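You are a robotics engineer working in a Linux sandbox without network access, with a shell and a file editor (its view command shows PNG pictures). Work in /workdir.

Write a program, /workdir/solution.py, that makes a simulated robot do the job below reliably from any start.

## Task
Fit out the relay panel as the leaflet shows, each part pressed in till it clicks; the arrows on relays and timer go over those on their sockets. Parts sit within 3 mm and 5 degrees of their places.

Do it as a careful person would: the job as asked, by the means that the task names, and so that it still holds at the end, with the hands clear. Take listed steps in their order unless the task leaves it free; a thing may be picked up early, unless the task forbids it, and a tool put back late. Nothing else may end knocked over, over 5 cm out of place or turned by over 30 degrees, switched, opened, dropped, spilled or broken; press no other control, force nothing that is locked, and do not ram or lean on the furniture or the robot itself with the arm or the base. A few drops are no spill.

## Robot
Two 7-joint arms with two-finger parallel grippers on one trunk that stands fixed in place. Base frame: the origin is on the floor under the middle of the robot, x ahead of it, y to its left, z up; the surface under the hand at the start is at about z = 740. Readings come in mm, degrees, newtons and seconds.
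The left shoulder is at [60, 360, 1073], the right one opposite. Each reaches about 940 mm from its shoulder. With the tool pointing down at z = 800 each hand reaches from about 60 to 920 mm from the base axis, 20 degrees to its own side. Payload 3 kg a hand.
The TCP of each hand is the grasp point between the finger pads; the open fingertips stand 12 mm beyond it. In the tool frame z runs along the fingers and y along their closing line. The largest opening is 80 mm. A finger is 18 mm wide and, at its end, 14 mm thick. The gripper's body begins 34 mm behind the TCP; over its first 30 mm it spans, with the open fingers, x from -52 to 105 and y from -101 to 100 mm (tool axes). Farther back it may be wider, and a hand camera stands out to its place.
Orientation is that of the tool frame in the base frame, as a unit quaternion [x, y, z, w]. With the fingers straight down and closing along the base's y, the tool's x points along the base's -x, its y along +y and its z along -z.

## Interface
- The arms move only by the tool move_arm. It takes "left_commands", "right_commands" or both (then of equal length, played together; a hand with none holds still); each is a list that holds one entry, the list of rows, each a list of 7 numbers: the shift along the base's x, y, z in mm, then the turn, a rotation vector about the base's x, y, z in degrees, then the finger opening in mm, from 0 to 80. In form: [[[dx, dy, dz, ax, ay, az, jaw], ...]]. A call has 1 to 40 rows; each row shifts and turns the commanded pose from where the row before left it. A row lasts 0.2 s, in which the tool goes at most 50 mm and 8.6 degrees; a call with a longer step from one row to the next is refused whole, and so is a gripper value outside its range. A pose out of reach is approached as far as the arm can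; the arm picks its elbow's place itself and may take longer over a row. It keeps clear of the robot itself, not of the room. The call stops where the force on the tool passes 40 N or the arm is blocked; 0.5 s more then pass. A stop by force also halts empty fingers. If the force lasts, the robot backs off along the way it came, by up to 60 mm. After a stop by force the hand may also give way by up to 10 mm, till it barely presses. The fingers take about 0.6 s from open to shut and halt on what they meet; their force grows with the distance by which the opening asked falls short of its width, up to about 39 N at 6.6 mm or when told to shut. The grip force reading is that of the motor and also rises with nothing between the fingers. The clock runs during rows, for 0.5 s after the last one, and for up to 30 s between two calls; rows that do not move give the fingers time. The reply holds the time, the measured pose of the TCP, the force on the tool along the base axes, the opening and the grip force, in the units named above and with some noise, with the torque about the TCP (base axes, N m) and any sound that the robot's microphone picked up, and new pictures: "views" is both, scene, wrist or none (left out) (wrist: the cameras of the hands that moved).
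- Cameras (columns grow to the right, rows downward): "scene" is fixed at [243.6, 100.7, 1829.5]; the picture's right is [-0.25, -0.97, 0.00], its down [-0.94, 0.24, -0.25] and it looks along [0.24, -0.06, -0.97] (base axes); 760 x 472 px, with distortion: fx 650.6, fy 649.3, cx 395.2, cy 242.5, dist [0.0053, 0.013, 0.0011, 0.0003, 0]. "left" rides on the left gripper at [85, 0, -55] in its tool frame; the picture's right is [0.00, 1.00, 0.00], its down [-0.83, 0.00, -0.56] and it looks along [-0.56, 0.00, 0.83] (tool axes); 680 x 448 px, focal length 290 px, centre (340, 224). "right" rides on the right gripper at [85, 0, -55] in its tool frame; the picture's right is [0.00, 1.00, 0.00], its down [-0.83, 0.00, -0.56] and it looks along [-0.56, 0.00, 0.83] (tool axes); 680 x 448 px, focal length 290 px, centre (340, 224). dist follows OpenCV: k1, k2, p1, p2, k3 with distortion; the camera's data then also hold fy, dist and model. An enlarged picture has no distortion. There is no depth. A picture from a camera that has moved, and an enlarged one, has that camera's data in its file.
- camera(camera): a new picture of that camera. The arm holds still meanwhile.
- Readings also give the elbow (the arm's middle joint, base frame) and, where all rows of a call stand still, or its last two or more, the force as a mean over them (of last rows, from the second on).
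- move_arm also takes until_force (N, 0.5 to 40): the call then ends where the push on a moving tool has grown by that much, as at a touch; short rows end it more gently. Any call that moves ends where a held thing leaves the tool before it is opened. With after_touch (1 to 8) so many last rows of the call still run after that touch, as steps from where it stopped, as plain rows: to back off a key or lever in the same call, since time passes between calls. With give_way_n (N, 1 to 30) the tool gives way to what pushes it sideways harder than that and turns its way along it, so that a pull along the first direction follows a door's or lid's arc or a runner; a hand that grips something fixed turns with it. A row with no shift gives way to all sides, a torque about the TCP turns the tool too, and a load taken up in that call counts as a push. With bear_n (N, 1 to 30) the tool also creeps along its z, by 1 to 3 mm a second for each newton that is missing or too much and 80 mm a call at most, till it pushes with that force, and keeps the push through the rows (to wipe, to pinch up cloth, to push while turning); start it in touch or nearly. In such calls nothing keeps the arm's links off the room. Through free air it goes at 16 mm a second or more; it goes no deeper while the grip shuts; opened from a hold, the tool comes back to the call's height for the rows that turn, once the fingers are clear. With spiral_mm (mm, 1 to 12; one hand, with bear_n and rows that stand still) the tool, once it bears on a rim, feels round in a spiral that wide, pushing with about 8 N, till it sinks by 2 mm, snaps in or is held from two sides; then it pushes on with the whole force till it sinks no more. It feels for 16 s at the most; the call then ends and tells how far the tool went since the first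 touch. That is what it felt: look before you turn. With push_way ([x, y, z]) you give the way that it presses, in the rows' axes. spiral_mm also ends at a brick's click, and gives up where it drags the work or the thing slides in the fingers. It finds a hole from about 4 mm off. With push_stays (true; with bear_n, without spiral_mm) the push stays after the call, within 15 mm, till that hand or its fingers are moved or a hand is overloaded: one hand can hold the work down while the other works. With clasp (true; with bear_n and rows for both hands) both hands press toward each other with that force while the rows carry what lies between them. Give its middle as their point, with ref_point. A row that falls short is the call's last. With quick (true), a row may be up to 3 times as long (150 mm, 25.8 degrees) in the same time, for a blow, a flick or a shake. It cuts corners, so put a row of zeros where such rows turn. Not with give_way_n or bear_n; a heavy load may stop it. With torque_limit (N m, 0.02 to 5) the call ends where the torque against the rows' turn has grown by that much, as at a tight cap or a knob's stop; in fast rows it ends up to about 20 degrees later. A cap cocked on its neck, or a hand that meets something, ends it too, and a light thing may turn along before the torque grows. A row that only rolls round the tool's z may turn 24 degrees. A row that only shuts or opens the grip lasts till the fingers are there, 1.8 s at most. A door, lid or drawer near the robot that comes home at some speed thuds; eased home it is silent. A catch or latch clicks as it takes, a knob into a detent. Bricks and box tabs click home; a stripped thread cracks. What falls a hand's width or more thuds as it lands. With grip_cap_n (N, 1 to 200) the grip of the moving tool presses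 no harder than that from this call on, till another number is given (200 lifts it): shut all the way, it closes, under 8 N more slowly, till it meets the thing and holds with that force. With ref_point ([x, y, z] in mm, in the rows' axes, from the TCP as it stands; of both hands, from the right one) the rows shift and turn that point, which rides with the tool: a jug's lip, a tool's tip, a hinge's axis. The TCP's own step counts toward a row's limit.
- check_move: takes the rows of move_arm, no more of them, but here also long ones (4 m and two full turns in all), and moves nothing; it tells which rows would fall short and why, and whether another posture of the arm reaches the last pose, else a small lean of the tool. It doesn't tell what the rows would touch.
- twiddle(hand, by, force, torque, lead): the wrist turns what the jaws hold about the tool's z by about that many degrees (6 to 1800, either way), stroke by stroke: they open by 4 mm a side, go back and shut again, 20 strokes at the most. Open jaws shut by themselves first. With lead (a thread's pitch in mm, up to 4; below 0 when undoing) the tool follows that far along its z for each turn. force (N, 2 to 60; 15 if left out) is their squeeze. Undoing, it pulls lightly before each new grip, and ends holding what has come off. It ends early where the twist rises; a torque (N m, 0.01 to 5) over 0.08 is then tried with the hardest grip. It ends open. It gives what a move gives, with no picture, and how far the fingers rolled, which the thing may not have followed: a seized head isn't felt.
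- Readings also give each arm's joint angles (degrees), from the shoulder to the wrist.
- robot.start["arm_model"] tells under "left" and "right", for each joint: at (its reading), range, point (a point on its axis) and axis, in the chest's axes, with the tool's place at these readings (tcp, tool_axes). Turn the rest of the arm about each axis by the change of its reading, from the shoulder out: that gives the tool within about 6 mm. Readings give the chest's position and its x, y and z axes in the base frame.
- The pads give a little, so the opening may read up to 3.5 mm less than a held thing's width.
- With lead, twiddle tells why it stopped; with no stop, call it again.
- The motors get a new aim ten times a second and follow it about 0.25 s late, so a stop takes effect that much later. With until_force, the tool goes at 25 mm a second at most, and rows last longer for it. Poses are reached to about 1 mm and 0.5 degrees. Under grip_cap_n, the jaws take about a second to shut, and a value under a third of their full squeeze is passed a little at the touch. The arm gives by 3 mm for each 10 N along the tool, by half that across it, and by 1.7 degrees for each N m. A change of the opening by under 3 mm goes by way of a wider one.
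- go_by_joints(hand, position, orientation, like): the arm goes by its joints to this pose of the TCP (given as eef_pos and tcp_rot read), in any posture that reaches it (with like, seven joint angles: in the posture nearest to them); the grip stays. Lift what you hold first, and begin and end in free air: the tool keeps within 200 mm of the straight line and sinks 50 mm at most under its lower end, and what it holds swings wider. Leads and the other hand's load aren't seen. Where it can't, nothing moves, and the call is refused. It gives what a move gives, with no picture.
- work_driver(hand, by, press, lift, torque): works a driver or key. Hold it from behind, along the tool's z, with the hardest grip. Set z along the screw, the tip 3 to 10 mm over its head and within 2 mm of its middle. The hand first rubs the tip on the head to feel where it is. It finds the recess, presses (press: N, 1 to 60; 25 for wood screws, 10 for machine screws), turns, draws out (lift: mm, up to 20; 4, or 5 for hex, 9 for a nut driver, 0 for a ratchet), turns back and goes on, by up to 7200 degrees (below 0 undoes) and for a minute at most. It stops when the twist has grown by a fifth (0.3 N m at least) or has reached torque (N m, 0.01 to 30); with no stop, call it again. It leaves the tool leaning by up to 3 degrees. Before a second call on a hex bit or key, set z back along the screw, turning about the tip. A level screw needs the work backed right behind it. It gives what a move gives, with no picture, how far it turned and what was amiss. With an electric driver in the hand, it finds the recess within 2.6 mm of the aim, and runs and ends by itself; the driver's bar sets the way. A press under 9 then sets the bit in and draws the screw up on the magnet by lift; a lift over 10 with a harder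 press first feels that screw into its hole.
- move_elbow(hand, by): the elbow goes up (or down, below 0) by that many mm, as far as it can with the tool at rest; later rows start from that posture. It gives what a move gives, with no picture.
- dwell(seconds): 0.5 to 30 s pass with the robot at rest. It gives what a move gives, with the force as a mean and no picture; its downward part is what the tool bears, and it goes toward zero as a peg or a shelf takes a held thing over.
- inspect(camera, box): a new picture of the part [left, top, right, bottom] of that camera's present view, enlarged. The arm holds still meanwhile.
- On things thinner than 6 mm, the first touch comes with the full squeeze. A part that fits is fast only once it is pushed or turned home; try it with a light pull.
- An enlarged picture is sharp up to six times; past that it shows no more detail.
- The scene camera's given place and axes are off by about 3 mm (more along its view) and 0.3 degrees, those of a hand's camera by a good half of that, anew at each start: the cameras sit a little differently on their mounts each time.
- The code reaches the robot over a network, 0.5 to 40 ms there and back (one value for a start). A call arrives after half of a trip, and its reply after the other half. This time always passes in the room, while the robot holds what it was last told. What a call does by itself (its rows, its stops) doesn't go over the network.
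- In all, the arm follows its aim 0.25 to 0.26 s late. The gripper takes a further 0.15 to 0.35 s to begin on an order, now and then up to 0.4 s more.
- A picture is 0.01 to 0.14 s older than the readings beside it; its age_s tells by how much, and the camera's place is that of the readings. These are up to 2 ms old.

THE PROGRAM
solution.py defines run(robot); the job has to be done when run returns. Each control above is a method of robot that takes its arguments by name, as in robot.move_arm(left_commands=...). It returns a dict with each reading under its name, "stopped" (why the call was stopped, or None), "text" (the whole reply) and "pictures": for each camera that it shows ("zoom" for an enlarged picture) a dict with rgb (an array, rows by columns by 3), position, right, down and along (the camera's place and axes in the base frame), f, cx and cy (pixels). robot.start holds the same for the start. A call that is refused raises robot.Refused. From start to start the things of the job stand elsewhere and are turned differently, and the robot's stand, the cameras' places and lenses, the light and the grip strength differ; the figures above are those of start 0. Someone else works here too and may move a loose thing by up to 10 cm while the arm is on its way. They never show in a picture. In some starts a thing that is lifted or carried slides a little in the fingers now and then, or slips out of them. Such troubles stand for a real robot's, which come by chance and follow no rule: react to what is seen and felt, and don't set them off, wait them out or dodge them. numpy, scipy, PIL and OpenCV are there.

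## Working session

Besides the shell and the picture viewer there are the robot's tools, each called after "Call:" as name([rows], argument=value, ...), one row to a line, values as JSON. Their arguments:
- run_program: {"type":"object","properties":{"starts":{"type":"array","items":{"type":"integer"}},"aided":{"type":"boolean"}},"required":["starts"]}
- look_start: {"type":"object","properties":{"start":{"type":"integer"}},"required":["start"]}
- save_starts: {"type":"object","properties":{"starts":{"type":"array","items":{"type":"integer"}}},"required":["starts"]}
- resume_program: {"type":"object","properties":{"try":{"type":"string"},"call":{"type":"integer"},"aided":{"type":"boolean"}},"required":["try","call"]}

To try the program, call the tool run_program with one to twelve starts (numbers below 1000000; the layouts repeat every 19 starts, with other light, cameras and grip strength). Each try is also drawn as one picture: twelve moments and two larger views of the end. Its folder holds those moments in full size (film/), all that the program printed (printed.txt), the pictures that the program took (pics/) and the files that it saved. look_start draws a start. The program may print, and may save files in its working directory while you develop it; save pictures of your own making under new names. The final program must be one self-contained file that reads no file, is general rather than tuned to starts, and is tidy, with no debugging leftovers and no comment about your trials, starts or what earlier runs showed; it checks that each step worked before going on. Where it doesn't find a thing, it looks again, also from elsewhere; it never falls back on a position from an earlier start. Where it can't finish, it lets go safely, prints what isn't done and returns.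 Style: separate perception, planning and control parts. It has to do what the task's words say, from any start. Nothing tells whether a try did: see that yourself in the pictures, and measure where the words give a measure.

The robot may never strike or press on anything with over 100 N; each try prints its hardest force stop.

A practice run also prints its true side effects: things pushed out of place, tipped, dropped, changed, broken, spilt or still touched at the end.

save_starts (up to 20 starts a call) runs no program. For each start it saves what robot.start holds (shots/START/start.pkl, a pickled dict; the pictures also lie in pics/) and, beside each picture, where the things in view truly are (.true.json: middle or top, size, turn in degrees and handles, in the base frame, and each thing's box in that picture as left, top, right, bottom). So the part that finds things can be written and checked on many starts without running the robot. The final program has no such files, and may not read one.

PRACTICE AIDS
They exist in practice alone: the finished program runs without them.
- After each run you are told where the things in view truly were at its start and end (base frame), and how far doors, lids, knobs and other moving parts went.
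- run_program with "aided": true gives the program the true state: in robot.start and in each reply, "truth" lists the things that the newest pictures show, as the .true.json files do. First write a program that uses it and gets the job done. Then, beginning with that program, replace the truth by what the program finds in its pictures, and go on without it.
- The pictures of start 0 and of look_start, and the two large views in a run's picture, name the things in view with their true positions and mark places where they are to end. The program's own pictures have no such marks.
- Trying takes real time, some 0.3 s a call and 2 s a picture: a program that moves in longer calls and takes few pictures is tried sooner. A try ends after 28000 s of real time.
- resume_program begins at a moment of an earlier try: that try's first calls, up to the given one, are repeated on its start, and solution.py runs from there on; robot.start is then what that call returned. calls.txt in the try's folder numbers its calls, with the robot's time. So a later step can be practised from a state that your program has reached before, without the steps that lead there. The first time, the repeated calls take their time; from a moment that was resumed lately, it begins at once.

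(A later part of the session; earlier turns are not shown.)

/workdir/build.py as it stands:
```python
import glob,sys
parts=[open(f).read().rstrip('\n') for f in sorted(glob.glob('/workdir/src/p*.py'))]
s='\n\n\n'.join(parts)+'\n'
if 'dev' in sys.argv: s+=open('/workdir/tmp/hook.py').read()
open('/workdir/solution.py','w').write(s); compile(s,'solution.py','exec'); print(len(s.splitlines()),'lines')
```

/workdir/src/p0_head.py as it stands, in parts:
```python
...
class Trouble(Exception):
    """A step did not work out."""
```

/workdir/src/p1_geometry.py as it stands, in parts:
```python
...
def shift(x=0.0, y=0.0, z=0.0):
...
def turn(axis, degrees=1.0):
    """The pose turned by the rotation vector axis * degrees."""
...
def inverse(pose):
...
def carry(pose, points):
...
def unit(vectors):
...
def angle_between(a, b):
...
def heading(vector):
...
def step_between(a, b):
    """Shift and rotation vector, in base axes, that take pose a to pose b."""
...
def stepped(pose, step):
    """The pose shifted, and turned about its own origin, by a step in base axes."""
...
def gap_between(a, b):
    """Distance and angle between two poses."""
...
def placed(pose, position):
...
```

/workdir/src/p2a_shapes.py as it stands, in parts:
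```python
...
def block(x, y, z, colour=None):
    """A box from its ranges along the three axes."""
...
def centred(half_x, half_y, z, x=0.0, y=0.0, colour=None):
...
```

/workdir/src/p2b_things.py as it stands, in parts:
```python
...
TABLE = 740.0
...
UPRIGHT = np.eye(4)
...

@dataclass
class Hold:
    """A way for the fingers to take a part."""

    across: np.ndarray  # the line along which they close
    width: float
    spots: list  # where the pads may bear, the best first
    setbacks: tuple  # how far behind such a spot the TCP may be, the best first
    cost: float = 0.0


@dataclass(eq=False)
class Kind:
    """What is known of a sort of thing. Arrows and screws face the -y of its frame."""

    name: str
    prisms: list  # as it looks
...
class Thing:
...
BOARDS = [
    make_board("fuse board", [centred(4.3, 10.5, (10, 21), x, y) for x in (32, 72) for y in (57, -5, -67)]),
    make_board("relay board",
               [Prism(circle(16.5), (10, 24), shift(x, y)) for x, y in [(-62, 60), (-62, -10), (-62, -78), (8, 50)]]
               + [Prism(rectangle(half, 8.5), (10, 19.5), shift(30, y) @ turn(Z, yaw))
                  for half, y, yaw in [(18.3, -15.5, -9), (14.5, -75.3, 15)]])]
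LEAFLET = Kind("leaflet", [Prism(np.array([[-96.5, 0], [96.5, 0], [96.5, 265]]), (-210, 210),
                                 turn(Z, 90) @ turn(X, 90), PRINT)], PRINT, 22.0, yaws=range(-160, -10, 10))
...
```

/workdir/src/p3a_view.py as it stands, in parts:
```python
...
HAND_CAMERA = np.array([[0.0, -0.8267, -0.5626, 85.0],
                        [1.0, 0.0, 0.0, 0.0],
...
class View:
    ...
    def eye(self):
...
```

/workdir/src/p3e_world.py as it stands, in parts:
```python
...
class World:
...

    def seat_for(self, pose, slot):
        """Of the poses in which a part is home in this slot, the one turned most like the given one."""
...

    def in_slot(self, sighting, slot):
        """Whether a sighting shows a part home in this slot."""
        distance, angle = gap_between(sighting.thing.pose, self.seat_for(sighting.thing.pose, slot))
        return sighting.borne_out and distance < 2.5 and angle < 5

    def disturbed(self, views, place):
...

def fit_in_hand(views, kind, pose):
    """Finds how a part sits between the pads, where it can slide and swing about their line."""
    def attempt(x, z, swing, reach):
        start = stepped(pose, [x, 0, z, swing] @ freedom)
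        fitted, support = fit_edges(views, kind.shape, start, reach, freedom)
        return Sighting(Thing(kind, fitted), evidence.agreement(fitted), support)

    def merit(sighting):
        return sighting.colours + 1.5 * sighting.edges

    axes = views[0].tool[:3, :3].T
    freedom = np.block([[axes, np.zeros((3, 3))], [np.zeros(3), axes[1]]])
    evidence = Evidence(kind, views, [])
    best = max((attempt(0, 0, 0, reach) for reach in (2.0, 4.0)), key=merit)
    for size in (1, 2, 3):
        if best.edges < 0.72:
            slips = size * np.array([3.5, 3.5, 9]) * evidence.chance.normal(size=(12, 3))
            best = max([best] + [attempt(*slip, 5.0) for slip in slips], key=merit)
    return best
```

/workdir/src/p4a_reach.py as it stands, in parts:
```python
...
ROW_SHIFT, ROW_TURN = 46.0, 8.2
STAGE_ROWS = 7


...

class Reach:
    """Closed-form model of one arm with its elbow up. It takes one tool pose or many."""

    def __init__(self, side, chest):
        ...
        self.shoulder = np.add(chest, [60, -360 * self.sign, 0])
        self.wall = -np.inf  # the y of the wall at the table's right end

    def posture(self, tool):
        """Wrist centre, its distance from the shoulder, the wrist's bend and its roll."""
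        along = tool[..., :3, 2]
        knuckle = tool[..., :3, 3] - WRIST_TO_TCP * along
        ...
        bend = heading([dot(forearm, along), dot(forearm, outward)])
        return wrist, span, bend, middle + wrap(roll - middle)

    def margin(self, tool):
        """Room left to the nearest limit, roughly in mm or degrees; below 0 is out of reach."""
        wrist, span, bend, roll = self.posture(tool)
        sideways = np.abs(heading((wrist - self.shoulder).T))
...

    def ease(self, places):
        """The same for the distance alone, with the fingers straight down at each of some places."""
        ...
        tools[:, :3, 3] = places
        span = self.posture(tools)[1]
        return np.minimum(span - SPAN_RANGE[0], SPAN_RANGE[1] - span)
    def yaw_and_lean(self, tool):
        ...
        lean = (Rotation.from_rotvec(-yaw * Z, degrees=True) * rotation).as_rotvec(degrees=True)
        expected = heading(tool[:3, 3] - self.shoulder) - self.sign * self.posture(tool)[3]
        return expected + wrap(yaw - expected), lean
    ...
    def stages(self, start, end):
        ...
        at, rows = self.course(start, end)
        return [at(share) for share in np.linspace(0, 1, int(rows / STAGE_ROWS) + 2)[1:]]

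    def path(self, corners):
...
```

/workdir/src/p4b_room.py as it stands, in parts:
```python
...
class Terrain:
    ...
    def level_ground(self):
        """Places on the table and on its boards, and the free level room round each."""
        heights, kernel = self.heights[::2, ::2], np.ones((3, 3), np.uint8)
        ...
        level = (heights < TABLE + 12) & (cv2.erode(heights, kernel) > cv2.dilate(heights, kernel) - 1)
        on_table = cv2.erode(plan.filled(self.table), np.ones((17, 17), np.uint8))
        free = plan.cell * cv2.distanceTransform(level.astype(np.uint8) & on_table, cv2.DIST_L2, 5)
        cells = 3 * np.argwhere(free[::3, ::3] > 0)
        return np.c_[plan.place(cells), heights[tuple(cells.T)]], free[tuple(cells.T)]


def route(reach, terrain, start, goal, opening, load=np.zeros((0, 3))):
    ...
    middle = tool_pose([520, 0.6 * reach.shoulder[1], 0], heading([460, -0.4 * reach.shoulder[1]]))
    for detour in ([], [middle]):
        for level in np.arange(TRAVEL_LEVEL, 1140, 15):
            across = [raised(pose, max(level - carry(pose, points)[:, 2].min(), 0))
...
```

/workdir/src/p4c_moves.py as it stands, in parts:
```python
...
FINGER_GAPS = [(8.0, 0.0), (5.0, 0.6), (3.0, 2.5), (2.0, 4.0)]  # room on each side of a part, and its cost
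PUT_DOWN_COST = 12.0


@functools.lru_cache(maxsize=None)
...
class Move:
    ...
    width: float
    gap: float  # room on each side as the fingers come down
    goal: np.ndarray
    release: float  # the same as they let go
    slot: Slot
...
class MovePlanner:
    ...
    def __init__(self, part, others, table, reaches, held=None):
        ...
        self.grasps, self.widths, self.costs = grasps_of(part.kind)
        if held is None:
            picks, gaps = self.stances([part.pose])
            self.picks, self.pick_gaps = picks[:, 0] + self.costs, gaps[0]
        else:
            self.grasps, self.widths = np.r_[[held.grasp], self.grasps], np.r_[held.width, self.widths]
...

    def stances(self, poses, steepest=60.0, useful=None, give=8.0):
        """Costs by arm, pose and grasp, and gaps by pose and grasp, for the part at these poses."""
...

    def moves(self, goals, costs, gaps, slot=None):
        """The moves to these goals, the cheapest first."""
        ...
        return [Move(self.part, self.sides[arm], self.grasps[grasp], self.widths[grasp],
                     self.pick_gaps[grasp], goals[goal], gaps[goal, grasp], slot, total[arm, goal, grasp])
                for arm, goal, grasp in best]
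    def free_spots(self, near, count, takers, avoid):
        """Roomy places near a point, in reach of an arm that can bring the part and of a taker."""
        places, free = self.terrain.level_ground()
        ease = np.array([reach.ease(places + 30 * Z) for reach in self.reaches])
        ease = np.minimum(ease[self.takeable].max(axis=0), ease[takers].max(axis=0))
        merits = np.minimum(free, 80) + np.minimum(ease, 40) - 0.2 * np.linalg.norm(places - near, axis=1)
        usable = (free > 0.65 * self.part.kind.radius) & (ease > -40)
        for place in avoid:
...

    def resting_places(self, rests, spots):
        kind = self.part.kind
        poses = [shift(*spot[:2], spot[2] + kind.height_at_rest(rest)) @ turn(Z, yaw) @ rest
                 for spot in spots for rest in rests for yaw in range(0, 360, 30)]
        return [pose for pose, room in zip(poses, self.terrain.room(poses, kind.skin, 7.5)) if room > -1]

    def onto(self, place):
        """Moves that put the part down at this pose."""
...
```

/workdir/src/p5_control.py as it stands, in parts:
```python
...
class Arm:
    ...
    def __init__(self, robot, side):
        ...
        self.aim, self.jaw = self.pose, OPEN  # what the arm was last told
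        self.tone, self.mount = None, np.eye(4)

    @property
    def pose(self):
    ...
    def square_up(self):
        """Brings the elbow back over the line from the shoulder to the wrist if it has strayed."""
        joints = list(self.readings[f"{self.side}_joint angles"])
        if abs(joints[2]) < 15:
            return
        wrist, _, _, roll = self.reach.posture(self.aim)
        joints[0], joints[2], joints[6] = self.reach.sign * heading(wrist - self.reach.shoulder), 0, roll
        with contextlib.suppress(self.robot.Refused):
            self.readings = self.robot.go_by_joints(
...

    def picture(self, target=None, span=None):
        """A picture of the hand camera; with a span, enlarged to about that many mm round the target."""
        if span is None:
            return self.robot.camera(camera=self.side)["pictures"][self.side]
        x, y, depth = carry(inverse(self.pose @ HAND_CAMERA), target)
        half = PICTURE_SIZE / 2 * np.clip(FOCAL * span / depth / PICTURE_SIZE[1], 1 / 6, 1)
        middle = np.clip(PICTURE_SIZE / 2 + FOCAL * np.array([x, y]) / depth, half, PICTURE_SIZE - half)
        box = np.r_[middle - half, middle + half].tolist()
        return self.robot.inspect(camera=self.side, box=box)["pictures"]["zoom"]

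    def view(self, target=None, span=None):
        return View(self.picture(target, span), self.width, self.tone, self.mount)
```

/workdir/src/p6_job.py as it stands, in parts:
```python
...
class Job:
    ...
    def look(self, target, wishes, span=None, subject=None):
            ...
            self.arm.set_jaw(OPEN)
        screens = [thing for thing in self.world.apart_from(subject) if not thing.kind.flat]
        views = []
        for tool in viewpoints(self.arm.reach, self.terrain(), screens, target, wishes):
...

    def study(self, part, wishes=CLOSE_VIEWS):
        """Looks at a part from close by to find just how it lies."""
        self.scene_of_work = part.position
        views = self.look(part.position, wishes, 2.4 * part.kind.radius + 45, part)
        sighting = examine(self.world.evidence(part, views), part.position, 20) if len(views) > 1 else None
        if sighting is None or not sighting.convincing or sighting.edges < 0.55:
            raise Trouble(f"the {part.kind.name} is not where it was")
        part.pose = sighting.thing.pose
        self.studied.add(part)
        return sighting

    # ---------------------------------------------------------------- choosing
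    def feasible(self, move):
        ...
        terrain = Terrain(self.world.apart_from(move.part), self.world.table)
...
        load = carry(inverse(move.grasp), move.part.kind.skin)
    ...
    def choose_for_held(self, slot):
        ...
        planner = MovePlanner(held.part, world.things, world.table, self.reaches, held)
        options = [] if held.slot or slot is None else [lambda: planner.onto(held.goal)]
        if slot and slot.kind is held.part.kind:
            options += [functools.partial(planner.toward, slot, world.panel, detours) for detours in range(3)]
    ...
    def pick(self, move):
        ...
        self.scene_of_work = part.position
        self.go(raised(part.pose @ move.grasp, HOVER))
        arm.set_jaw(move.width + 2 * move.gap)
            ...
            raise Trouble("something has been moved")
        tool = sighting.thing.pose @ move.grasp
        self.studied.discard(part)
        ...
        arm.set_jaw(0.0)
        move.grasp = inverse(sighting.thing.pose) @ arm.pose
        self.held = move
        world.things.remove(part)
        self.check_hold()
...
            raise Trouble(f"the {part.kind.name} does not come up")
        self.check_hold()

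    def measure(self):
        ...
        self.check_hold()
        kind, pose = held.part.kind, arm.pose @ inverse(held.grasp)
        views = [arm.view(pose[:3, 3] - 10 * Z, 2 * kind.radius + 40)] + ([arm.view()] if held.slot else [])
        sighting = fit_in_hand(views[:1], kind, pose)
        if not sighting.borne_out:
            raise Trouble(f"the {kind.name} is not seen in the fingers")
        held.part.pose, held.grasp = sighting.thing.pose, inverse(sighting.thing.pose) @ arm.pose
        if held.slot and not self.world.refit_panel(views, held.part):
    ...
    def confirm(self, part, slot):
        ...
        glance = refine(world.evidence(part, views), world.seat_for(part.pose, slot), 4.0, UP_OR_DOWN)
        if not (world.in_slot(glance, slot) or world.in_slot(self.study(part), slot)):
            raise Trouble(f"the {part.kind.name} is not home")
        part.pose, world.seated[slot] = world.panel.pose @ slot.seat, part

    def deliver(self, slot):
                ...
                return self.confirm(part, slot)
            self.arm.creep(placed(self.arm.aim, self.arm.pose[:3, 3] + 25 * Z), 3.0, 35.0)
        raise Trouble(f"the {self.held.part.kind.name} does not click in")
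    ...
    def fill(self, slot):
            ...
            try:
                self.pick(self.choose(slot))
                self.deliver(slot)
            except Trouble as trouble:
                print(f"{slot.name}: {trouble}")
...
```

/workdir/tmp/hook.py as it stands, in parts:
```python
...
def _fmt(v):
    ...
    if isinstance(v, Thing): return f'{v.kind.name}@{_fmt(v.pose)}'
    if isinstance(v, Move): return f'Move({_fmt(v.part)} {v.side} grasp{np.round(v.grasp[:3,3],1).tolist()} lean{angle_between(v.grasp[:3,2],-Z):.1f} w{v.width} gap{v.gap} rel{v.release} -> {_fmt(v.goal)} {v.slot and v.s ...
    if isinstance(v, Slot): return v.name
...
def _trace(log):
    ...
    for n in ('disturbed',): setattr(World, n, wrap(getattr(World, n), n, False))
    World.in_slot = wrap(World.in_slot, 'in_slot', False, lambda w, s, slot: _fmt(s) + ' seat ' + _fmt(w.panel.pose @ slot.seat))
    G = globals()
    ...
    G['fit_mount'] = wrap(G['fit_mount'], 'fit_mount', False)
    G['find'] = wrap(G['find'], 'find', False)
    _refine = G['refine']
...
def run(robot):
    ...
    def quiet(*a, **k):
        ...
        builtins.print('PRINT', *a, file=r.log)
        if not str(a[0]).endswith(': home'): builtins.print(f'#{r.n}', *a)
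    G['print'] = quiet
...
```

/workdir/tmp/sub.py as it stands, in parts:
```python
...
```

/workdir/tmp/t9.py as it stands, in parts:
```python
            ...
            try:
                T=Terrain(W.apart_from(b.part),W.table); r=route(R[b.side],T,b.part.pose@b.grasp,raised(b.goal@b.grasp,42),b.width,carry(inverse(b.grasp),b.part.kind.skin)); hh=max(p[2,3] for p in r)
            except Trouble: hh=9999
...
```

View /workdir/tmp/a.png

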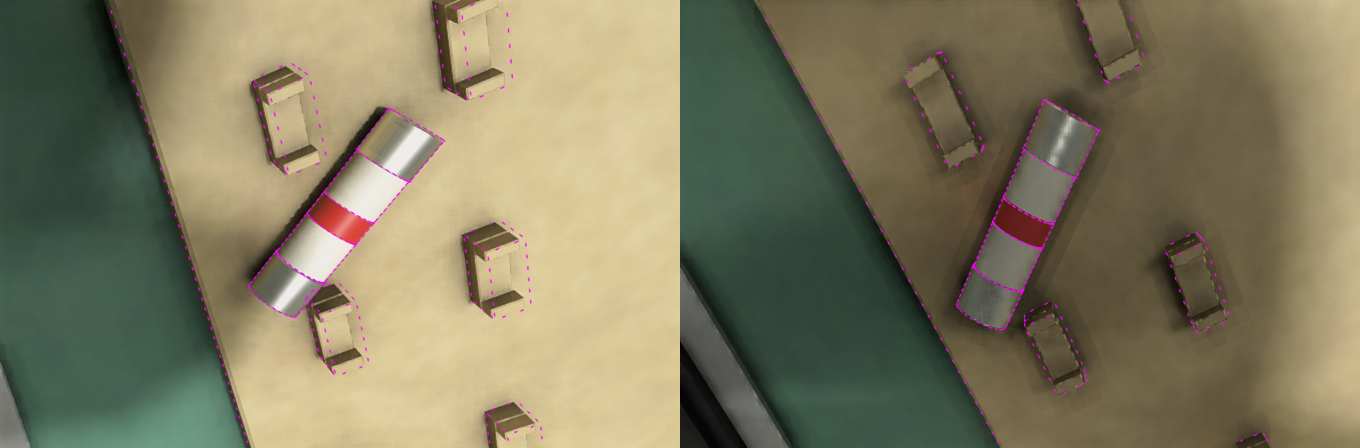

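```bash
cd /workdir; cat > tmp/e1.py <<'E'
exec(open('/workdir/tmp/sub.py').read())
sub('p2b_things.py',"centred(4.3, 10.5, (10, 21), x, y)","centred(4.1, 10.3, (10, 20), x, y)")
# ---- reach
s=open('/workdir/src/p4a_reach.py').read()
s=s.replace('''class Reach:
''','''@dataclass
class Posture:
    wrist: np.ndarray  # its centre
    span: np.ndarray  # from the shoulder to there
    forearm: np.ndarray  # its direction
    hinge: np.ndarray  # the axis about which the wrist bends
    bend: np.ndarray
    roll: np.ndarray


class Reach:
''').replace('''        """Wrist centre, its distance from the shoulder, the wrist's bend and its roll."""
''','').replace("        return wrist, span, bend, middle + wrap(roll - middle)\n",'''        return Posture(wrist, span, forearm, np.cross(outward, along), bend, middle + wrap(roll - middle))

    def joints(self, tool, elbow):
        """The joint angles of that posture, given the elbow's."""
        arm = self.posture(tool)
        level = unit(np.cross(Z, arm.wrist - self.shoulder))
        twist = heading([arm.hinge @ level, arm.hinge @ np.cross(arm.forearm, level)])
        return [self.sign * heading(arm.wrist - self.shoulder), angle_between(arm.forearm, Z) - elbow, 0.0,
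                elbow, self.sign * twist, arm.bend, arm.roll]
''')
a=s.index('        wrist, span, bend, roll = self.posture(tool)'); b=s.index('    def ease')
s=s[:a]+'''        arm = self.posture(tool)
        sideways = np.abs(heading((arm.wrist - self.shoulder).T))
        return np.min([arm.span - SPAN_RANGE[0], SPAN_RANGE[1] - arm.span,
                       arm.roll - ROLL_RANGE[0], ROLL_RANGE[1] - arm.roll,
                       2 * (arm.bend - self.least_bend), 150 - arm.bend, 2 * (70 - sideways),
                       arm.wrist[..., 2] - TABLE - 130, arm.wrist[..., 1] - self.wall - 130], axis=0)

'''+s[b:]
s=s.replace("self.posture(tools)[1]","self.posture(tools).span").replace("self.posture(tool)[3]","self.posture(tool).roll")
s=s.replace('''        self.wall = -np.inf  # the y of the wall at the table's right end
''','''        self.wall = -np.inf  # the y of the wall at the table's right end
        self.least_bend = 12 if side == "right" else -5  # a straight wrist swings the elbow out
''').replace("STAGE_ROWS = 7\n","STAGE_ROWS, STAGE_LEAN = 7, 18.0\n")
s=s.replace('''        return [at(share) for share in np.linspace(0, 1, int(rows / STAGE_ROWS) + 2)[1:]]
''','''        axes = np.array([at(share)[:3, 2] for share in np.linspace(0, 1, 9)])
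        count = int(max(rows / STAGE_ROWS, angle_between(axes[1:], axes[:-1]).sum() / STAGE_LEAN)) + 1
        return [at(share) for share in np.arange(1, count + 1) / count]

    def upright(self, tool):
        """The tool pose without its lean."""
        return tool_pose(tool[:3, 3], self.yaw_and_lean(tool)[0])
''')
open('/workdir/src/p4a_reach.py','w').write(s)
sub('p5_control.py','''        joints = list(self.readings[f"{self.side}_joint angles"])
        if abs(joints[2]) < 15:
            return
        wrist, _, _, roll = self.reach.posture(self.aim)
        joints[0], joints[2], joints[6] = self.reach.sign * heading(wrist - self.reach.shoulder), 0, roll
''','''        joints = self.readings[f"{self.side}_joint angles"]
        if abs(joints[2]) < 15:
            return
        joints = self.reach.joints(self.aim, joints[3])
''')
sub('p5_control.py','''        self.tone, self.mount = None, np.eye(4)
''','''        self.tone, self.mount = None, np.eye(4)
        self.camera_offsets = []  # between where the readings and the pictures have the camera
''')
s=open('/workdir/src/p5_control.py').read()
a=s.index('    def picture('); b=s.index('    def view(')
s=s[:a]+'''    def picture(self, target=None, span=None):
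        """A picture of the hand camera; with a span, enlarged to about that many mm round the target."""
        camera = self.pose @ HAND_CAMERA
        if span is None:
            picture = self.robot.camera(camera=self.side)["pictures"][self.side]
        else:
            x, y, depth = carry(inverse(camera), target)
            half = PICTURE_SIZE / 2 * np.clip(FOCAL * span / depth / PICTURE_SIZE[1], 1 / 6, 1)
            middle = np.clip(PICTURE_SIZE / 2 + FOCAL * np.array([x, y]) / depth, half, PICTURE_SIZE - half)
            box = np.r_[middle - half, middle + half].tolist()
            picture = self.robot.inspect(camera=self.side, box=box)["pictures"]["zoom"]
        self.camera_offsets.append(camera[:3, 3] - picture["position"])
        return {**picture, "position": picture["position"] + np.mean(self.camera_offsets, axis=0)}

'''+s[b:]
open('/workdir/src/p5_control.py','w').write(s)
# ---- room
sub('p4b_room.py','''    for detour in ([], [middle]):
''','''    upright = [reach.upright(start), reach.upright(goal)]
    halfway = [placed(pose, (start[:3, 3] + goal[:3, 3]) / 2) for pose in upright]
    for detour in ([], upright, halfway, [middle]):
''')
sub('p4b_room.py','''        """Places on the table and on its boards, and the free level room round each."""''','''        """Places on the table and its boards, the free level room round each and the way to the edge."""''')
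sub('p4b_room.py','''        on_table = cv2.erode(plan.filled(self.table), np.ones((17, 17), np.uint8))
        free = plan.cell * cv2.distanceTransform(level.astype(np.uint8) & on_table, cv2.DIST_L2, 5)
        cells = 3 * np.argwhere(free[::3, ::3] > 0)
        return np.c_[plan.place(cells), heights[tuple(cells.T)]], free[tuple(cells.T)]
''','''        free, inland = (plan.cell * cv2.distanceTransform(area, cv2.DIST_L2, 5)
                        for area in (level.astype(np.uint8), plan.filled(self.table)))
        cells = 3 * np.argwhere((level & (inland > 55))[::3, ::3])
        where = tuple(cells.T)
        return np.c_[plan.place(cells), heights[where]], free[where], inland[where]
''')
# ---- moves
sub('p4c_moves.py','''        places, free = self.terrain.level_ground()
''','''        places, free, inland = self.terrain.level_ground()
''')
sub('p4c_moves.py','''        merits = np.minimum(free, 80) + np.minimum(ease, 40) - 0.2 * np.linalg.norm(places - near, axis=1)
''','''        merits = (np.minimum(free, 80) + np.minimum(ease, 40) + np.minimum(inland, 150)
                  - 0.2 * np.linalg.norm(places - near, axis=1))
''')
sub('p4c_moves.py','''    def resting_places(self, rests, spots):
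        kind = self.part.kind
''','''    def resting_places(self, rests, spots):
        """Poses in which the part may rest on these spots, and a price for each near the table's edge."""
        kind = self.part.kind
''')
sub('p4c_moves.py','''        return [pose for pose, room in zip(poses, self.terrain.room(poses, kind.skin, 7.5)) if room > -1]
''','''        poses = [pose for pose, room in zip(poses, self.terrain.room(poses, kind.skin, 7.5)) if room > -1]
        outline = self.terrain.table.astype(np.float32)
        inland = np.array([cv2.pointPolygonTest(outline, pose[:2, 3].tolist(), True) for pose in poses])
        return poses, np.maximum(130 - inland, 0) / 12
''')
s=open('/workdir/src/p4c_moves.py').read()
a=s.index('    def onto(')
s=s[:a]+'''    def onto(self, place, slot=None):
        """Moves that put the part down, or seat it, at this pose."""
        useful = np.isfinite(self.picks).any(axis=0)
        return self.moves([place], *(self.seatings([place]) if slot else self.stances([place], useful)), slot)

    def toward(self, slot, panel, detours):
        """Moves that seat the part, or that begin a way there with so many put-downs."""
        kind = self.part.kind
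        seats = [panel.pose @ slot.seat @ symmetry for symmetry in kind.symmetries]
        seating, gaps = self.seatings(seats)
        if detours == 0:
            return self.moves(seats, seating, gaps, slot)
        last_leg = seating.min(axis=1) + self.costs
        takers = np.isfinite(last_leg).any(axis=1)
        if not (takers.any() and self.takeable.any()):
            return []
        near = (self.part.position + seats[0][:3, 3]) / 2
        if detours == 1:
            places, prices = self.resting_places([UPRIGHT], self.free_spots(near, 10, takers, []))
            costs, gaps = self.stances(places, np.isfinite(np.r_[last_leg, self.picks]).any(axis=0))
        else:
            places, prices = self.resting_places(kind.rests[:5], self.free_spots(near, 4, takers, []))
            costs, gaps = self.stances(places)
        prices = prices + PUT_DOWN_COST
        onward = prices + np.min(costs + last_leg[:, None], axis=(0, 2))
        if detours == 2:
            again = np.min(costs + onward[:, None], axis=1, initial=np.inf) + self.costs
            onward = np.minimum(onward, prices + np.min(costs + again[:, None], axis=(0, 2)))
        return self.moves(places, costs + onward[:, None], gaps)

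    def aside(self, avoid):
        """Moves that take the part out of the way of these places."""
        if not self.takeable.any():
            return []
        spots = self.free_spots(self.part.position, 6, self.takeable, avoid)
        places, prices = self.resting_places(self.part.kind.rests[:5], spots)
        costs, gaps = self.stances(places, np.isfinite(self.picks).any(axis=0))
        lying = np.array([place[2, 2] < 0.9 for place in places], bool)
        return self.moves(places, costs + (prices + PUT_DOWN_COST * lying)[:, None], gaps)
'''
s=s.replace("def stances(self, poses, steepest=60.0, useful=None, give=8.0):","def stances(self, poses, useful=None, steepest=60.0, give=8.0):")
s=s.replace('''    def moves(self, goals''','''    def seatings(self, seats):
        """The same for pressing the part in, which wants a hand that hardly leans."""
        costs, gaps = self.stances(seats, steepest=24.0, give=1.5)
        return costs + 3 * (angle_between(self.grasps[:, :3, 2], -Z) / 11.25) ** 2, gaps

    def try_skewed(self, skew):
        """Adds the picks in which the fingers come down turned by this angle, and square the part up."""
        widths = self.widths / np.cos(np.radians(skew)) + 18 * abs(np.tan(np.radians(skew)))
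        tools = self.part.pose @ self.grasps @ turn(Z, skew)
        costs, gaps = stance_costs(self.terrain, self.reaches, tools, widths.round(1), 35.0)
        costs += self.costs + abs(skew) / 2
        better = costs.min(axis=0) < self.picks.min(axis=0)
        self.picks[:, better], self.skews[better] = costs[:, better], skew
        self.pick_gaps[better] = (gaps + (widths - self.widths) / 2)[better]

    def moves(self, goals''')
s=s.replace('''        if held is None:
            picks, gaps = self.stances([part.pose])
            self.picks, self.pick_gaps = picks[:, 0] + self.costs, gaps[0]
''','''        self.skews = np.zeros(len(self.grasps) + 1)
        if held is None:
            picks, gaps = self.stances([part.pose])
            self.picks, self.pick_gaps, self.skews = picks[:, 0] + self.costs, gaps[0], self.skews[1:]
            for skew in SKEWS if np.isinf(self.picks).all() else ():
                self.try_skewed(skew)
''').replace('''    gap: float  # room on each side as the fingers come down
''','''    gap: float  # room on each side as the fingers come down
    skew: float  # how far they are then turned from the grasp
''').replace("self.pick_gaps[grasp], goals[goal]","self.pick_gaps[grasp], self.skews[grasp],\n                     goals[goal]").replace("PUT_DOWN_COST = 12.0\n","PUT_DOWN_COST = 12.0\nSKEWS = (10, -10, 20, -20)\n")
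s=s.replace('''    cost: float


class MovePlanner''','''    cost: float

    def take_at(self, pose):
        """The tool pose at which the fingers shut on the part at this pose."""
        return pose @ self.grasp @ turn(Z, self.skew)


class MovePlanner''')
open('/workdir/src/p4c_moves.py','w').write(s)
# ---- world
sub('p3e_world.py','''    def seat_for(''','''    def refit_boards(self, views, place):
        """Fits the boards near a place anew from close views of it."""
        for board in self.things:
            if board.kind in BOARDS and np.linalg.norm(board.position - place) < 170:
                screens = [thing for thing in self.things if not thing.kind.flat]
                pose, support = fit_edges(views, board.kind.shape, board.pose, 3.0, ON_TABLE, screens, 0.3)
                if support > 0.55:
                    board.pose = pose

    def seat_for(''')
s=open('/workdir/src/p3e_world.py').read()
a=s.index('def fit_in_hand')
s=s[:a]+'''def fit_in_hand(views, kind, pose):
    """Finds how a part sits between the pads, where it can slide and swing about their line."""
    def attempt(slip, reach, ways=4):
        start = stepped(pose, slip @ freedom)
        fitted, support = fit_edges(views, kind.shape, start, reach, freedom[:ways])
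        return Sighting(Thing(kind, fitted), evidence.agreement(fitted), support)

    def merit(sighting):
        return sighting.colours + 1.5 * sighting.edges

    axes = views[0].tool[:3, :3].T
    freedom = np.block([[axes, np.zeros((3, 3))], [np.zeros(3), axes[1]]])
    evidence = Evidence(kind, views, [])
    best = max((attempt(np.zeros(4), reach) for reach in (2.0, 4.0)), key=merit)
    for size in (1, 2, 3):
        if best.edges < 0.72:
            slips = size * np.array([3.5, 0, 3.5, 9]) * evidence.chance.normal(size=(12, 4))
            best = max([best] + [attempt(slip, 5.0) for slip in slips], key=merit)
    unswung = attempt(np.r_[axes @ (best.thing.position - pose[:3, 3]), 0], 2.0, 3)
    slight = gap_between(best.thing.pose, pose)[1] < 3.5 and unswung.edges > best.edges - 0.05
    return unswung if slight else best
'''
open('/workdir/src/p3e_world.py','w').write(s)
# ---- job
sub('p6_job.py','''        screens = [thing for thing in self.world.apart_from(subject) if not thing.kind.flat]
''','''        screens = [thing for thing in self.world.things
                   if thing.kind is LEAFLET or (subject and thing is not subject and not thing.kind.flat)]
''')
sub('p6_job.py','''            raise Trouble(f"the {part.kind.name} is not where it was")
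        part.pose = sighting.thing.pose
''','''            self.world.things.remove(part)
            raise Trouble(f"the {part.kind.name} is not where it was")
        part.pose = sighting.thing.pose
        self.world.refit_boards(views, part.position)
''')
sub('p6_job.py','start = arm.aim if self.held else move.part.pose @ move.grasp','start = arm.aim if self.held else move.take_at(move.part.pose)')
sub('p6_job.py','''        options = [] if held.slot or slot is None else [lambda: planner.onto(held.goal)]
''','''        goal = world.seat_for(held.goal, held.slot) if held.slot else held.goal
        options = [lambda: planner.onto(goal, held.slot)] if slot else []
''')
sub('p6_job.py','self.go(raised(part.pose @ move.grasp, HOVER))','self.go(raised(move.take_at(part.pose), HOVER))')
sub('p6_job.py','tool = sighting.thing.pose @ move.grasp','tool = move.take_at(sighting.thing.pose)')
sub('p6_job.py','''        move.grasp = inverse(sighting.thing.pose) @ arm.pose
''','''        move.grasp = inverse(sighting.thing.pose) @ arm.pose @ turn(Z, -move.skew)
        move.grasp[:3, :3] = (inverse(sighting.thing.pose) @ tool @ turn(Z, -move.skew))[:3, :3]
''')
sub('p6_job.py','''        move.grasp = inverse(sighting.thing.pose) @ arm.pose @ turn(Z, -move.skew)
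        move.grasp[:3, :3] = (inverse(sighting.thing.pose) @ tool @ turn(Z, -move.skew))[:3, :3]
''','''        move.grasp = move.grasp @ shift(*carry(inverse(tool), arm.pose[:3, 3]) * [1, 0, 1])
''')
sub('p6_job.py','held.part.pose, held.grasp = sighting.thing.pose, inverse(sighting.thing.pose) @ arm.pose','held.part.pose, held.grasp = sighting.thing.pose, inverse(sighting.thing.pose) @ views[0].tool')
sub('p6_job.py','''        kind, pose = held.part.kind, arm.pose @ inverse(held.grasp)
        views = [arm.view(pose[:3, 3] - 10 * Z, 2 * kind.radius + 40)] + ([arm.view()] if held.slot else [])
        sighting = fit_in_hand(views[:1], kind, pose)
''','''        kind, middle = held.part.kind, (arm.pose @ inverse(held.grasp))[:3, 3]
        views = [arm.view(middle - 10 * Z, 2 * kind.radius + 40)] + ([arm.view()] if held.slot else [])
        sighting = fit_in_hand(views[:1], kind, views[0].tool @ inverse(held.grasp))
''')
sub('/workdir/tmp/hook.py',"gap{v.gap} rel","gap{v.gap:.1f} sk{v.skew:.0f} rel")
sub('/workdir/tmp/t9.py',"b.part.pose@b.grasp","b.take_at(b.part.pose)")
E
python3 tmp/e1.py && python3 build.py dev; export OMP_NUM_THREADS=1; python3 - <<'E'
exec(open('/workdir/tmp/t11.py').read().split('if __name__')[0])
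RR={h:Reach(h,[0,0,1073]) for h in('left','right')}
for run in ['014_start27']:
 seen=set()
 for n,kw,r in rec(run):
  if n=='move_arm':
    h='left' if 'left_commands' in kw else 'right'; q=np.array(r[h+'_joint angles']); P=poseof(r,h)
    if abs(q[2])<6 and abs(q[4])>14 and (h,round(q[4]/25)) not in seen:
        seen.add((h,round(q[4]/25))); print(h,q.round(),np.round(RR[h].joints(P,q[3])))
E
python3 tmp/t9.py 3 0 20 21 23 24 25 26 27 > tmp/o1 2>&1 & python3 /workdir/tmp/t9.py 9 10 11 12 13 14 15 16 17 18 > /workdir/tmp/o2 2>&1; wait; cat /workdir/tmp/o1 /workdir/tmp/o2
```

```text
2164 lines
left [ -6.   5.  -1. 157.  21.  14. -30.] [ -7.   5.   0. 157.  16.  14. -27.]
right [ 20.  34.   5. 116. -88.  13. -72.] [  28.   42.    0.  116.  -38.    2. -117.]
right [ 52.  30.  -3. 107.  25.  58.  44.] [ 49.  30.   0. 107.  23.  57.  45.]
right [ 46.  27.   0. 118.  50.  47.  52.] [ 47.  27.   0. 118.  50.  47.  51.]
right [ 44.  40.  -4.  95. -14.  99. -15.] [ 41.  40.   0.  95. -16.  99. -14.]
3 3 14 l0 l10 >r26 r5 l1 r0 l0 l0 r0 l3 l5
0 0 27 r1 r9 >l17 l5 l0 l0 l3 >l36 >l16 l0 l0 r3 l2
20 1 19 l0 >r18 l5 >l23 l5 l0 r1 r5 >l18 l0 r0 >r23 r2 l2
21 2 6 l0 l4 l5 l0 l0 l0 r2 r0 r2 r2
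23 4 15 l0 l5 l7 l0 l0 r0 r0 >r21 l1 r2 >r33 >l21 l2
24 5 30 >l12 l0 >l17 l4 >l19 l5 l0 l0 l2 >l31 >l16 l0 l0 >r19 r2 r6
25 6 20 l2 l13 >l21 l5 r4 l0 r1 >r48 >l18 l0 l0 l2 l2
26 7 27 l0 l5 >l17 l5 l0 l0 l1 >r29 >l16 l0 r2 r2 l2
27 8 12 l0 l4 >l17 l5 l0 r0 l0 l0 l0 r2 r3
9 9 21 l0 l5 l5 l0 r0 r2 >r36 >r16 r0 r0 l2 r16
10 10 13 l0 l4 >l18 l5 l0 r0 r1 r1 r0 >r14 r2 r7
11 11 16 l0 l6 r6 l0 r0 >r18 r0 >l17 l0 r3 r4 >r15 r2
12 12 21 l2 r7 l12 l0 l1 l1 >r29 >r17 r0 l0 l2 r2
13 13 13 l0 r4 l5 l0 l0 r0 l0 r1 >r34 >r21 r4 l2
14 14 8 r3 r7 >l18 r4 >l14 r2 r0 r0 r2 r0 r2 r4
15 15 7 r1 l4 r6 l1 l0 l2 l2 l0 r6 >r21 r2
16 16 6 r0 l7 l8 l0 r1 l2 r5 r1 >r19 r2 r4
17 17 8 l1 r6 l23 l0 l0 l0 l2 r0 r2 l2
18 18 23 l0 l5 >l24 l5 l0 r0 r1 >r28 >r16 r0 l1 r2 >r14 r2
```

```bash
cd /workdir; cat > tmp/e1.py <<'E'
exec(open('/workdir/tmp/sub.py').read())
sub('p6_job.py','''        if not arm.creep(raised(arm.aim, 20), 3.0, 14.0):
            raise Trouble(f"the {part.kind.name} does not come up")
        self.check_hold()
''','''        self.lift()

    def lift(self):
        """Draws the held part up a little, and leaves it alone if it is fast."""
        arm, kind = self.arm, self.held.part.kind
        arm.relax()
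        came_up = arm.creep(raised(arm.aim, 22), 3.0, 20.0)
        self.check_hold()
        if not came_up:
            self.let_go()
            raise Trouble(f"the {kind.name} does not come up")
''')
sub('p6_job.py','self.arm.creep(placed(self.arm.aim, self.arm.pose[:3, 3] + 25 * Z), 3.0, 35.0)','self.check_hold()\n            self.lift()')
sub('p3e_world.py','''    def in_slot(self, sighting, slot):
        """Whether a sighting shows a part home in this slot."""
        distance, angle = gap_between(sighting.thing.pose, self.seat_for(sighting.thing.pose, slot))
        return sighting.borne_out and distance < 2.5 and angle < 5
''','''    def in_slot(self, pose, slot, height=2.0):
        """Whether a part at this pose is in the slot, and no higher over its seat than this."""
        step = step_between(self.seat_for(pose, slot), pose)
        return np.linalg.norm(step[:2]) < 2.5 and abs(step[2]) < height and np.linalg.norm(step[3:]) < 4

    def seat(self, part, slot):
        part.pose, self.seated[slot] = self.seat_for(part.pose, slot), part
''')
sub('p6_job.py','''        if not (world.in_slot(glance, slot) or world.in_slot(self.study(part), slot)):
            raise Trouble(f"the {part.kind.name} is not home")
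        part.pose, world.seated[slot] = world.panel.pose @ slot.seat, part
''','''        if not (glance.borne_out and world.in_slot(glance.thing.pose, slot)):
            self.study(part)
            if not world.in_slot(part.pose, slot):
                raise Trouble(f"the {part.kind.name} is not home")
        world.seat(part, slot)
''')
sub('p6_job.py','''        self.studied.add(part)
        return sighting
''','''        self.studied.add(part)
''')
sub('p6_job.py','def study(self, part, wishes=CLOSE_VIEWS):','def study(self, part):')
sub('p6_job.py','self.look(part.position, wishes, 2.4','self.look(part.position, CLOSE_VIEWS, 2.4')
sub('p6_job.py','''                self.pick(self.choose(slot))
                self.deliver(slot)
''','''                move = self.choose(slot)
                if move.part.kind is slot.kind and self.world.in_slot(move.part.pose, slot, 0.8):
                    self.world.seat(move.part, slot)
                else:
                    self.pick(move)
                    self.deliver(slot)
''')
sub('/workdir/tmp/hook.py',"lambda w, s, slot: _fmt(s) + ' seat '","lambda w, s, slot, *a: _fmt(s) + ' seat '")
sub('/workdir/tmp/hook.py',"    G['find'] = ","    G['examine'] = wrap(G['examine'], 'examine', False)\n    G['find'] = ")
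sub('/workdir/tmp/hook.py',"if not str(a[0]).endswith(': home'): builtins.print(f'#{r.n}', *a)","if not str(a[0]).endswith(': home') and lines.count(a[0]) < 2: builtins.print(f'#{r.n}', *a)\n        lines.append(a[0])")
E
python3 tmp/e1.py && python3 build.py dev
```

```text
2183 lines
```

Call:
run_program(starts=[21,3,14,25,0,20], aided=true)

```text
start 21: the program ran to its end; ended at 656 s after 431 calls; force stops 0; side effects: none; picture: runs/015_start21/film.png
truly, at the start (base frame, mm): relay panel middle [654.0, 90.0, 759.0], turned -90.0 degrees; cartridge fuse middle [465.0, 203.0, 747.0], turned -57.0 degrees; cartridge fuse middle [540.0, 110.0, 747.0], turned 174.0 degrees; cartridge fuse middle [732.0, 455.0, 757.0], turned -137.0 degrees; fuse cover middle [575.0, 338.0, 775.0], turned 100.0 degrees; amber relay middle [488.0, -313.0, 771.0], turned -139.0 degrees; amber relay middle [769.0, 62.0, 771.0], turned -93.0 degrees; amber relay middle [476.0, 54.0, 771.0], turned 7.0 degrees; blue timer middle [768.0, -76.0, 774.0], turned -149.0 degrees; green terminal plug middle [711.0, -257.0, 764.0], turned -112.0 degrees; orange terminal plug middle [570.0, -269.0, 764.0], turned -163.0 degrees; relay board middle [606.0, -194.0, 752.0], turned -86.0 degrees; fuse board middle [645.0, 387.0, 750.0], turned -88.0 degrees
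truly, at the end (base frame, mm): relay panel middle [653.0, 90.0, 759.0], turned -90.0 degrees; cartridge fuse middle [686.0, 186.0, 773.0], turned -90.0 degrees; cartridge fuse middle [620.0, 186.0, 773.0], turned 90.0 degrees; cartridge fuse middle [653.0, 186.0, 773.0], turned -90.0 degrees; fuse cover middle [653.0, 186.0, 779.0], turned 91.0 degrees; amber relay middle [619.0, 100.0, 787.0], turned -90.0 degrees; amber relay middle [687.0, 36.0, 787.0], turned -89.0 degrees; amber relay middle [687.0, 100.0, 787.0], turned -90.0 degrees; blue timer middle [619.0, 36.0, 789.0], turned -90.0 degrees; green terminal plug middle [684.0, -26.0, 768.0], turned -90.0 degrees; orange terminal plug middle [623.0, -26.0, 768.0], turned -90.0 degrees; fuse board middle [645.0, 387.0, 750.0], turned -88.0 degrees
#431 All parts are home.
real 676 cpu 123

start 3: the program ran to its end; ended at 742 s after 485 calls; force stops 0; side effects: none; picture: runs/015_start3/film.png
truly, at the start (base frame, mm): relay panel middle [604.0, -60.0, 759.0], turned -90.0 degrees; cartridge fuse middle [427.0, 97.0, 747.0], turned -32.0 degrees; cartridge fuse middle [564.0, 176.0, 757.0], turned -46.0 degrees; cartridge fuse middle [468.0, -104.0, 747.0], turned -15.0 degrees; fuse cover middle [489.0, 314.0, 772.0], turned -37.0 degrees; amber relay middle [715.0, -109.0, 771.0], turned -164.0 degrees; amber relay middle [420.0, -34.0, 771.0], turned -130.0 degrees; amber relay middle [472.0, -161.0, 771.0], turned -101.0 degrees; blue timer middle [733.0, -261.0, 774.0], turned 136.0 degrees; green terminal plug middle [417.0, -146.0, 754.0], turned -153.0 degrees; orange terminal plug middle [474.0, -209.0, 754.0], turned 135.0 degrees; fuse board middle [594.0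, 244.0, 750.0], turned -85.0 degrees; relay board middle [536.0, -365.0, 752.0], turned -82.0 degrees; relay panel leaflet middle [864.0, 38.0, 873.0], turned -86.0 degrees
truly, at the end (base frame, mm): relay panel middle [604.0, -60.0, 759.0], turned -90.0 degrees; cartridge fuse middle [604.0, 36.0, 773.0], turned -90.0 degrees; cartridge fuse middle [637.0, 36.0, 773.0], turned -90.0 degrees; cartridge fuse middle [571.0, 37.0, 773.0], turned 90.0 degrees; fuse cover middle [604.0, 36.0, 779.0], turned -90.0 degrees; amber relay middle [570.0, -50.0, 787.0], turned -90.0 degrees; amber relay middle [638.0, -50.0, 787.0], turned -90.0 degrees; amber relay middle [638.0, -114.0, 787.0], turned -90.0 degrees; blue timer middle [570.0, -114.0, 789.0], turned -91.0 degrees; green terminal plug middle [634.0, -176.0, 768.0], turned -90.0 degrees; orange terminal plug middle [474.0, -209.0, 754.0], turned 135.0 degrees; relay board middle [536.0, -365.0, 752.0], turned -82.0 degrees; fuse board middle [594.0, 244.0, 750.0], turned -85.0 degrees
#151 front fuse: something has been moved
#477 orange plug X2: the arm fell short
#482 Given up: the arm fell short
#485 Not done: orange plug X2
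real 720 cpu 120

start 14: the program ran to its end; ended at 892 s after 563 calls; force stops 0; side effects: none; picture: runs/015_start14/film.png
truly, at the start (base frame, mm): relay panel middle [665.0, -91.0, 759.0], turned 173.0 degrees; cartridge fuse middle [743.0, 60.0, 747.0], turned 179.0 degrees; cartridge fuse middle [532.0, 87.0, 747.0], turned 125.0 degrees; cartridge fuse middle [530.0, 172.0, 747.0], turned -108.0 degrees; fuse cover middle [729.0, 212.0, 775.0], turned -80.0 degrees; amber relay middle [795.0, -281.0, 771.0], turned 76.0 degrees; amber relay middle [635.0, -382.0, 781.0], turned 70.0 degrees; amber relay middle [511.0, -288.0, 771.0], turned 23.0 degrees; blue timer middle [779.0, -411.0, 784.0], turned -85.0 degrees; green terminal plug middle [603.0, -254.0, 754.0], turned -124.0 degrees; orange terminal plug middle [507.0, -399.0, 755.0], turned -81.0 degrees; fuse board middle [674.0, 170.0, 750.0], turned -90.0 degrees; relay board middle [674.0, -390.0, 752.0], turned -90.0 degrees
truly, at the end (base frame, mm): relay panel middle [665.0, -91.0, 759.0], turned 173.0 degrees; cartridge fuse middle [764.0, -71.0, 773.0], turned -7.0 degrees; cartridge fuse middle [760.0, -103.0, 773.0], turned -7.0 degrees; cartridge fuse middle [755.0, -136.0, 773.0], turned 173.0 degrees; fuse cover middle [760.0, -103.0, 779.0], turned -7.0 degrees; amber relay middle [670.0, -126.0, 787.0], turned 173.0 degrees; amber relay middle [607.0, -119.0, 787.0], turned 173.0 degrees; amber relay middle [679.0, -59.0, 787.0], turned 172.0 degrees; blue timer middle [615.0, -51.0, 789.0], turned 173.0 degrees; green terminal plug middle [546.0, -107.0, 767.0], turned 172.0 degrees; orange terminal plug middle [554.0, -47.0, 767.0], turned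 173.0 degrees; relay board middle [674.0, -390.0, 752.0], turned -90.0 degrees
#506 orange plug X2: the hand was stopped on its way
#563 All parts are home.
real 825 cpu 123

start 25: the program ran to its end; ended at 808 s after 510 calls; force stops 0; side effects: none; picture: runs/015_start25/film.png
truly, at the start (base frame, mm): relay panel middle [497.0, 91.0, 759.0], turned -164.0 degrees; cartridge fuse middle [620.0, 261.0, 747.0], turned 108.0 degrees; cartridge fuse middle [334.0, 265.0, 747.0], turned 124.0 degrees; cartridge fuse middle [419.0, 273.0, 757.0], turned -173.0 degrees; fuse cover middle [352.0, 375.0, 775.0], turned 77.0 degrees; amber relay middle [567.0, -92.0, 757.0], turned 163.0 degrees; amber relay middle [557.0, -334.0, 781.0], turned -53.0 degrees; amber relay middle [350.0, -118.0, 771.0], turned 0.0 degrees; blue timer middle [532.0, -64.0, 774.0], turned -119.0 degrees; green terminal plug middle [520.0, -204.0, 764.0], turned -48.0 degrees; orange terminal plug middle [571.0, -204.0, 764.0], turned 129.0 degrees; relay board middle [474.0, -240.0, 752.0], turned -90.0 degrees; fuse board middle [474.0, 320.0, 750.0], turned -90.0 degrees; relay panel leaflet middle [818.0, 54.0, 873.0], turned -97.0 degrees
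truly, at the end (base frame, mm): relay panel middle [496.0, 91.0, 759.0], turned -164.0 degrees; cartridge fuse middle [588.0, 118.0, 773.0], turned -164.0 degrees; cartridge fuse middle [597.0, 87.0, 773.0], turned -164.0 degrees; cartridge fuse middle [579.0, 150.0, 773.0], turned -164.0 degrees; fuse cover middle [588.0, 118.0, 779.0], turned 16.0 degrees; amber relay middle [496.0, 127.0, 787.0], turned -164.0 degrees; amber relay middle [453.0, 44.0, 787.0], turned -164.0 degrees; amber relay middle [515.0, 61.0, 787.0], turned -164.0 degrees; blue timer middle [434.0, 109.0, 789.0], turned -164.0 degrees; green terminal plug middle [520.0, -204.0, 764.0], turned -48.0 degrees; orange terminal plug middle [571.0, -204.0, 764.0], turned 129.0 degrees; fuse board middle [474.0, 320.0, 750.0], turned -90.0 degrees; relay board middle [474.0, -240.0, 752.0], turned -90.0 degrees
#501 green plug X1: the arm fell short
#506 Given up: the arm fell short
#510 Not done: green plug X1, orange plug X2
real 783 cpu 151

start 0: the program ran to its end; ended at 206 s after 118 calls; force stops 0; side effects: none; picture: runs/015_start0/film.png
truly, at the start (base frame, mm): relay panel middle [490.0, 44.0, 759.0], turned -90.0 degrees; cartridge fuse middle [557.0, 284.0, 757.0], turned 103.0 degrees; cartridge fuse middle [354.0, 317.0, 755.0], turned -11.0 degrees; cartridge fuse middle [331.0, 133.0, 747.0], turned -155.0 degrees; fuse cover middle [397.0, 440.0, 770.0], turned 107.0 degrees; amber relay middle [548.0, -103.0, 770.0], turned 175.0 degrees; amber relay middle [607.0, -169.0, 771.0], turned 143.0 degrees; amber relay middle [368.0, -359.0, 771.0], turned 53.0 degrees; blue timer middle [479.0, -271.0, 784.0], turned -69.0 degrees; green terminal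 plug middle [620.0, -274.0, 754.0], turned -38.0 degrees; orange terminal plug middle [363.0, -8.0, 755.0], turned -20.0 degrees; relay panel leaflet middle [814.0, -5.0, 873.0], turned -110.0 degrees; fuse board middle [477.0, 317.0, 750.0], turned -91.0 degrees; relay board middle [474.0, -240.0, 752.0], turned -90.0 degrees
truly, at the end (base frame, mm): relay panel middle [490.0, 44.0, 759.0], turned -90.0 degrees; cartridge fuse middle [557.0, 284.0, 757.0], turned 103.0 degrees; cartridge fuse middle [354.0, 317.0, 755.0], turned -11.0 degrees; cartridge fuse middle [489.0, 140.0, 773.0], turned 90.0 degrees; fuse cover middle [397.0, 440.0, 770.0], turned 107.0 degrees; amber relay middle [549.0, -103.0, 770.0], turned 178.0 degrees; amber relay middle [607.0, -169.0, 771.0], turned 143.0 degrees; amber relay middle [368.0, -359.0, 771.0], turned 53.0 degrees; blue timer middle [479.0, -271.0, 784.0], turned -69.0 degrees; green terminal plug middle [620.0, -274.0, 754.0], turned -38.0 degrees; orange terminal plug middle [363.0, -8.0, 755.0], turned -20.0 degrees; fuse board middle [477.0, 317.0, 750.0], turned -91.0 degrees; relay board middle [474.0, -240.0, 752.0], turned -90.0 degrees
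#111 back fuse: the arm fell short
#114 Given up: the arm fell short
#118 Not done: back fuse, front fuse, fuse cover, relay K1, relay K2, relay K3, timer, green plug X1, orange plug X2
real 259 cpu 53

start 20: the program ran to its end; ended at 1295 s after 738 calls; force stops 0; side effects: none; picture: runs/015_start20/film.png
truly, at the start (base frame, mm): relay panel middle [528.0, -87.0, 759.0], turned -4.0 degrees; cartridge fuse middle [421.0, 117.0, 757.0], turned 22.0 degrees; cartridge fuse middle [676.0, 93.0, 747.0], turned -156.0 degrees; cartridge fuse middle [491.0, 103.0, 757.0], turned 98.0 degrees; fuse cover middle [607.0, 197.0, 775.0], turned -95.0 degrees; amber relay middle [543.0, -283.0, 781.0], turned 159.0 degrees; amber relay middle [388.0, -409.0, 771.0], turned -87.0 degrees; amber relay middle [358.0, -289.0, 757.0], turned -109.0 degrees; blue timer middle [641.0, -429.0, 784.0], turned 59.0 degrees; green terminal plug middle [488.0, -404.0, 757.0], turned -122.0 degrees; orange terminal plug middle [435.0, -229.0, 754.0], turned 54.0 degrees; fuse board middle [526.0, 176.0, 750.0], turned -86.0 degrees; relay board middle [531.0, -380.0, 752.0], turned -89.0 degrees; relay panel leaflet middle [854.0, -186.0, 873.0], turned -110.0 degrees
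truly, at the end (base frame, mm): relay panel middle [528.0, -87.0, 759.0], turned -4.0 degrees; cartridge fuse middle [432.0, -81.0, 773.0], turned -4.0 degrees; cartridge fuse middle [430.0, -114.0, 773.0], turned -4.0 degrees; cartridge fuse middle [434.0, -48.0, 773.0], turned 176.0 degrees; fuse cover middle [432.0, -81.0, 779.0], turned 176.0 degrees; amber relay middle [520.0, -52.0, 787.0], turned -3.0 degrees; amber relay middle [584.0, -56.0, 787.0], turned -4.0 degrees; amber relay middle [358.0, -289.0, 757.0], turned -109.0 degrees; blue timer middle [641.0, -429.0, 784.0], turned 59.0 degrees; green terminal plug middle [488.0, -404.0, 757.0], turned -122.0 degrees; orange terminal plug middle [435.0, -229.0, 754.0], turned 54.0 degrees; relay board middle [531.0, -380.0, 752.0], turned -89.0 degrees; fuse board middle [526.0, 176.0, 750.0], turned -86.0 degrees
#350 relay K2: the hand was stopped on its way
#376 relay K2: something has been moved
#404 relay K2: something has been moved
#463 relay K2: the fingers met something above the relay
#493 relay K2: the fingers met something above the relay
#513 relay K2: the relay is not where it was
#726 relay K3: the arm fell short
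#732 Given up: the arm fell short
#738 Not done: relay K3, timer, green plug X1, orange plug X2
real 1216 cpu 339
```

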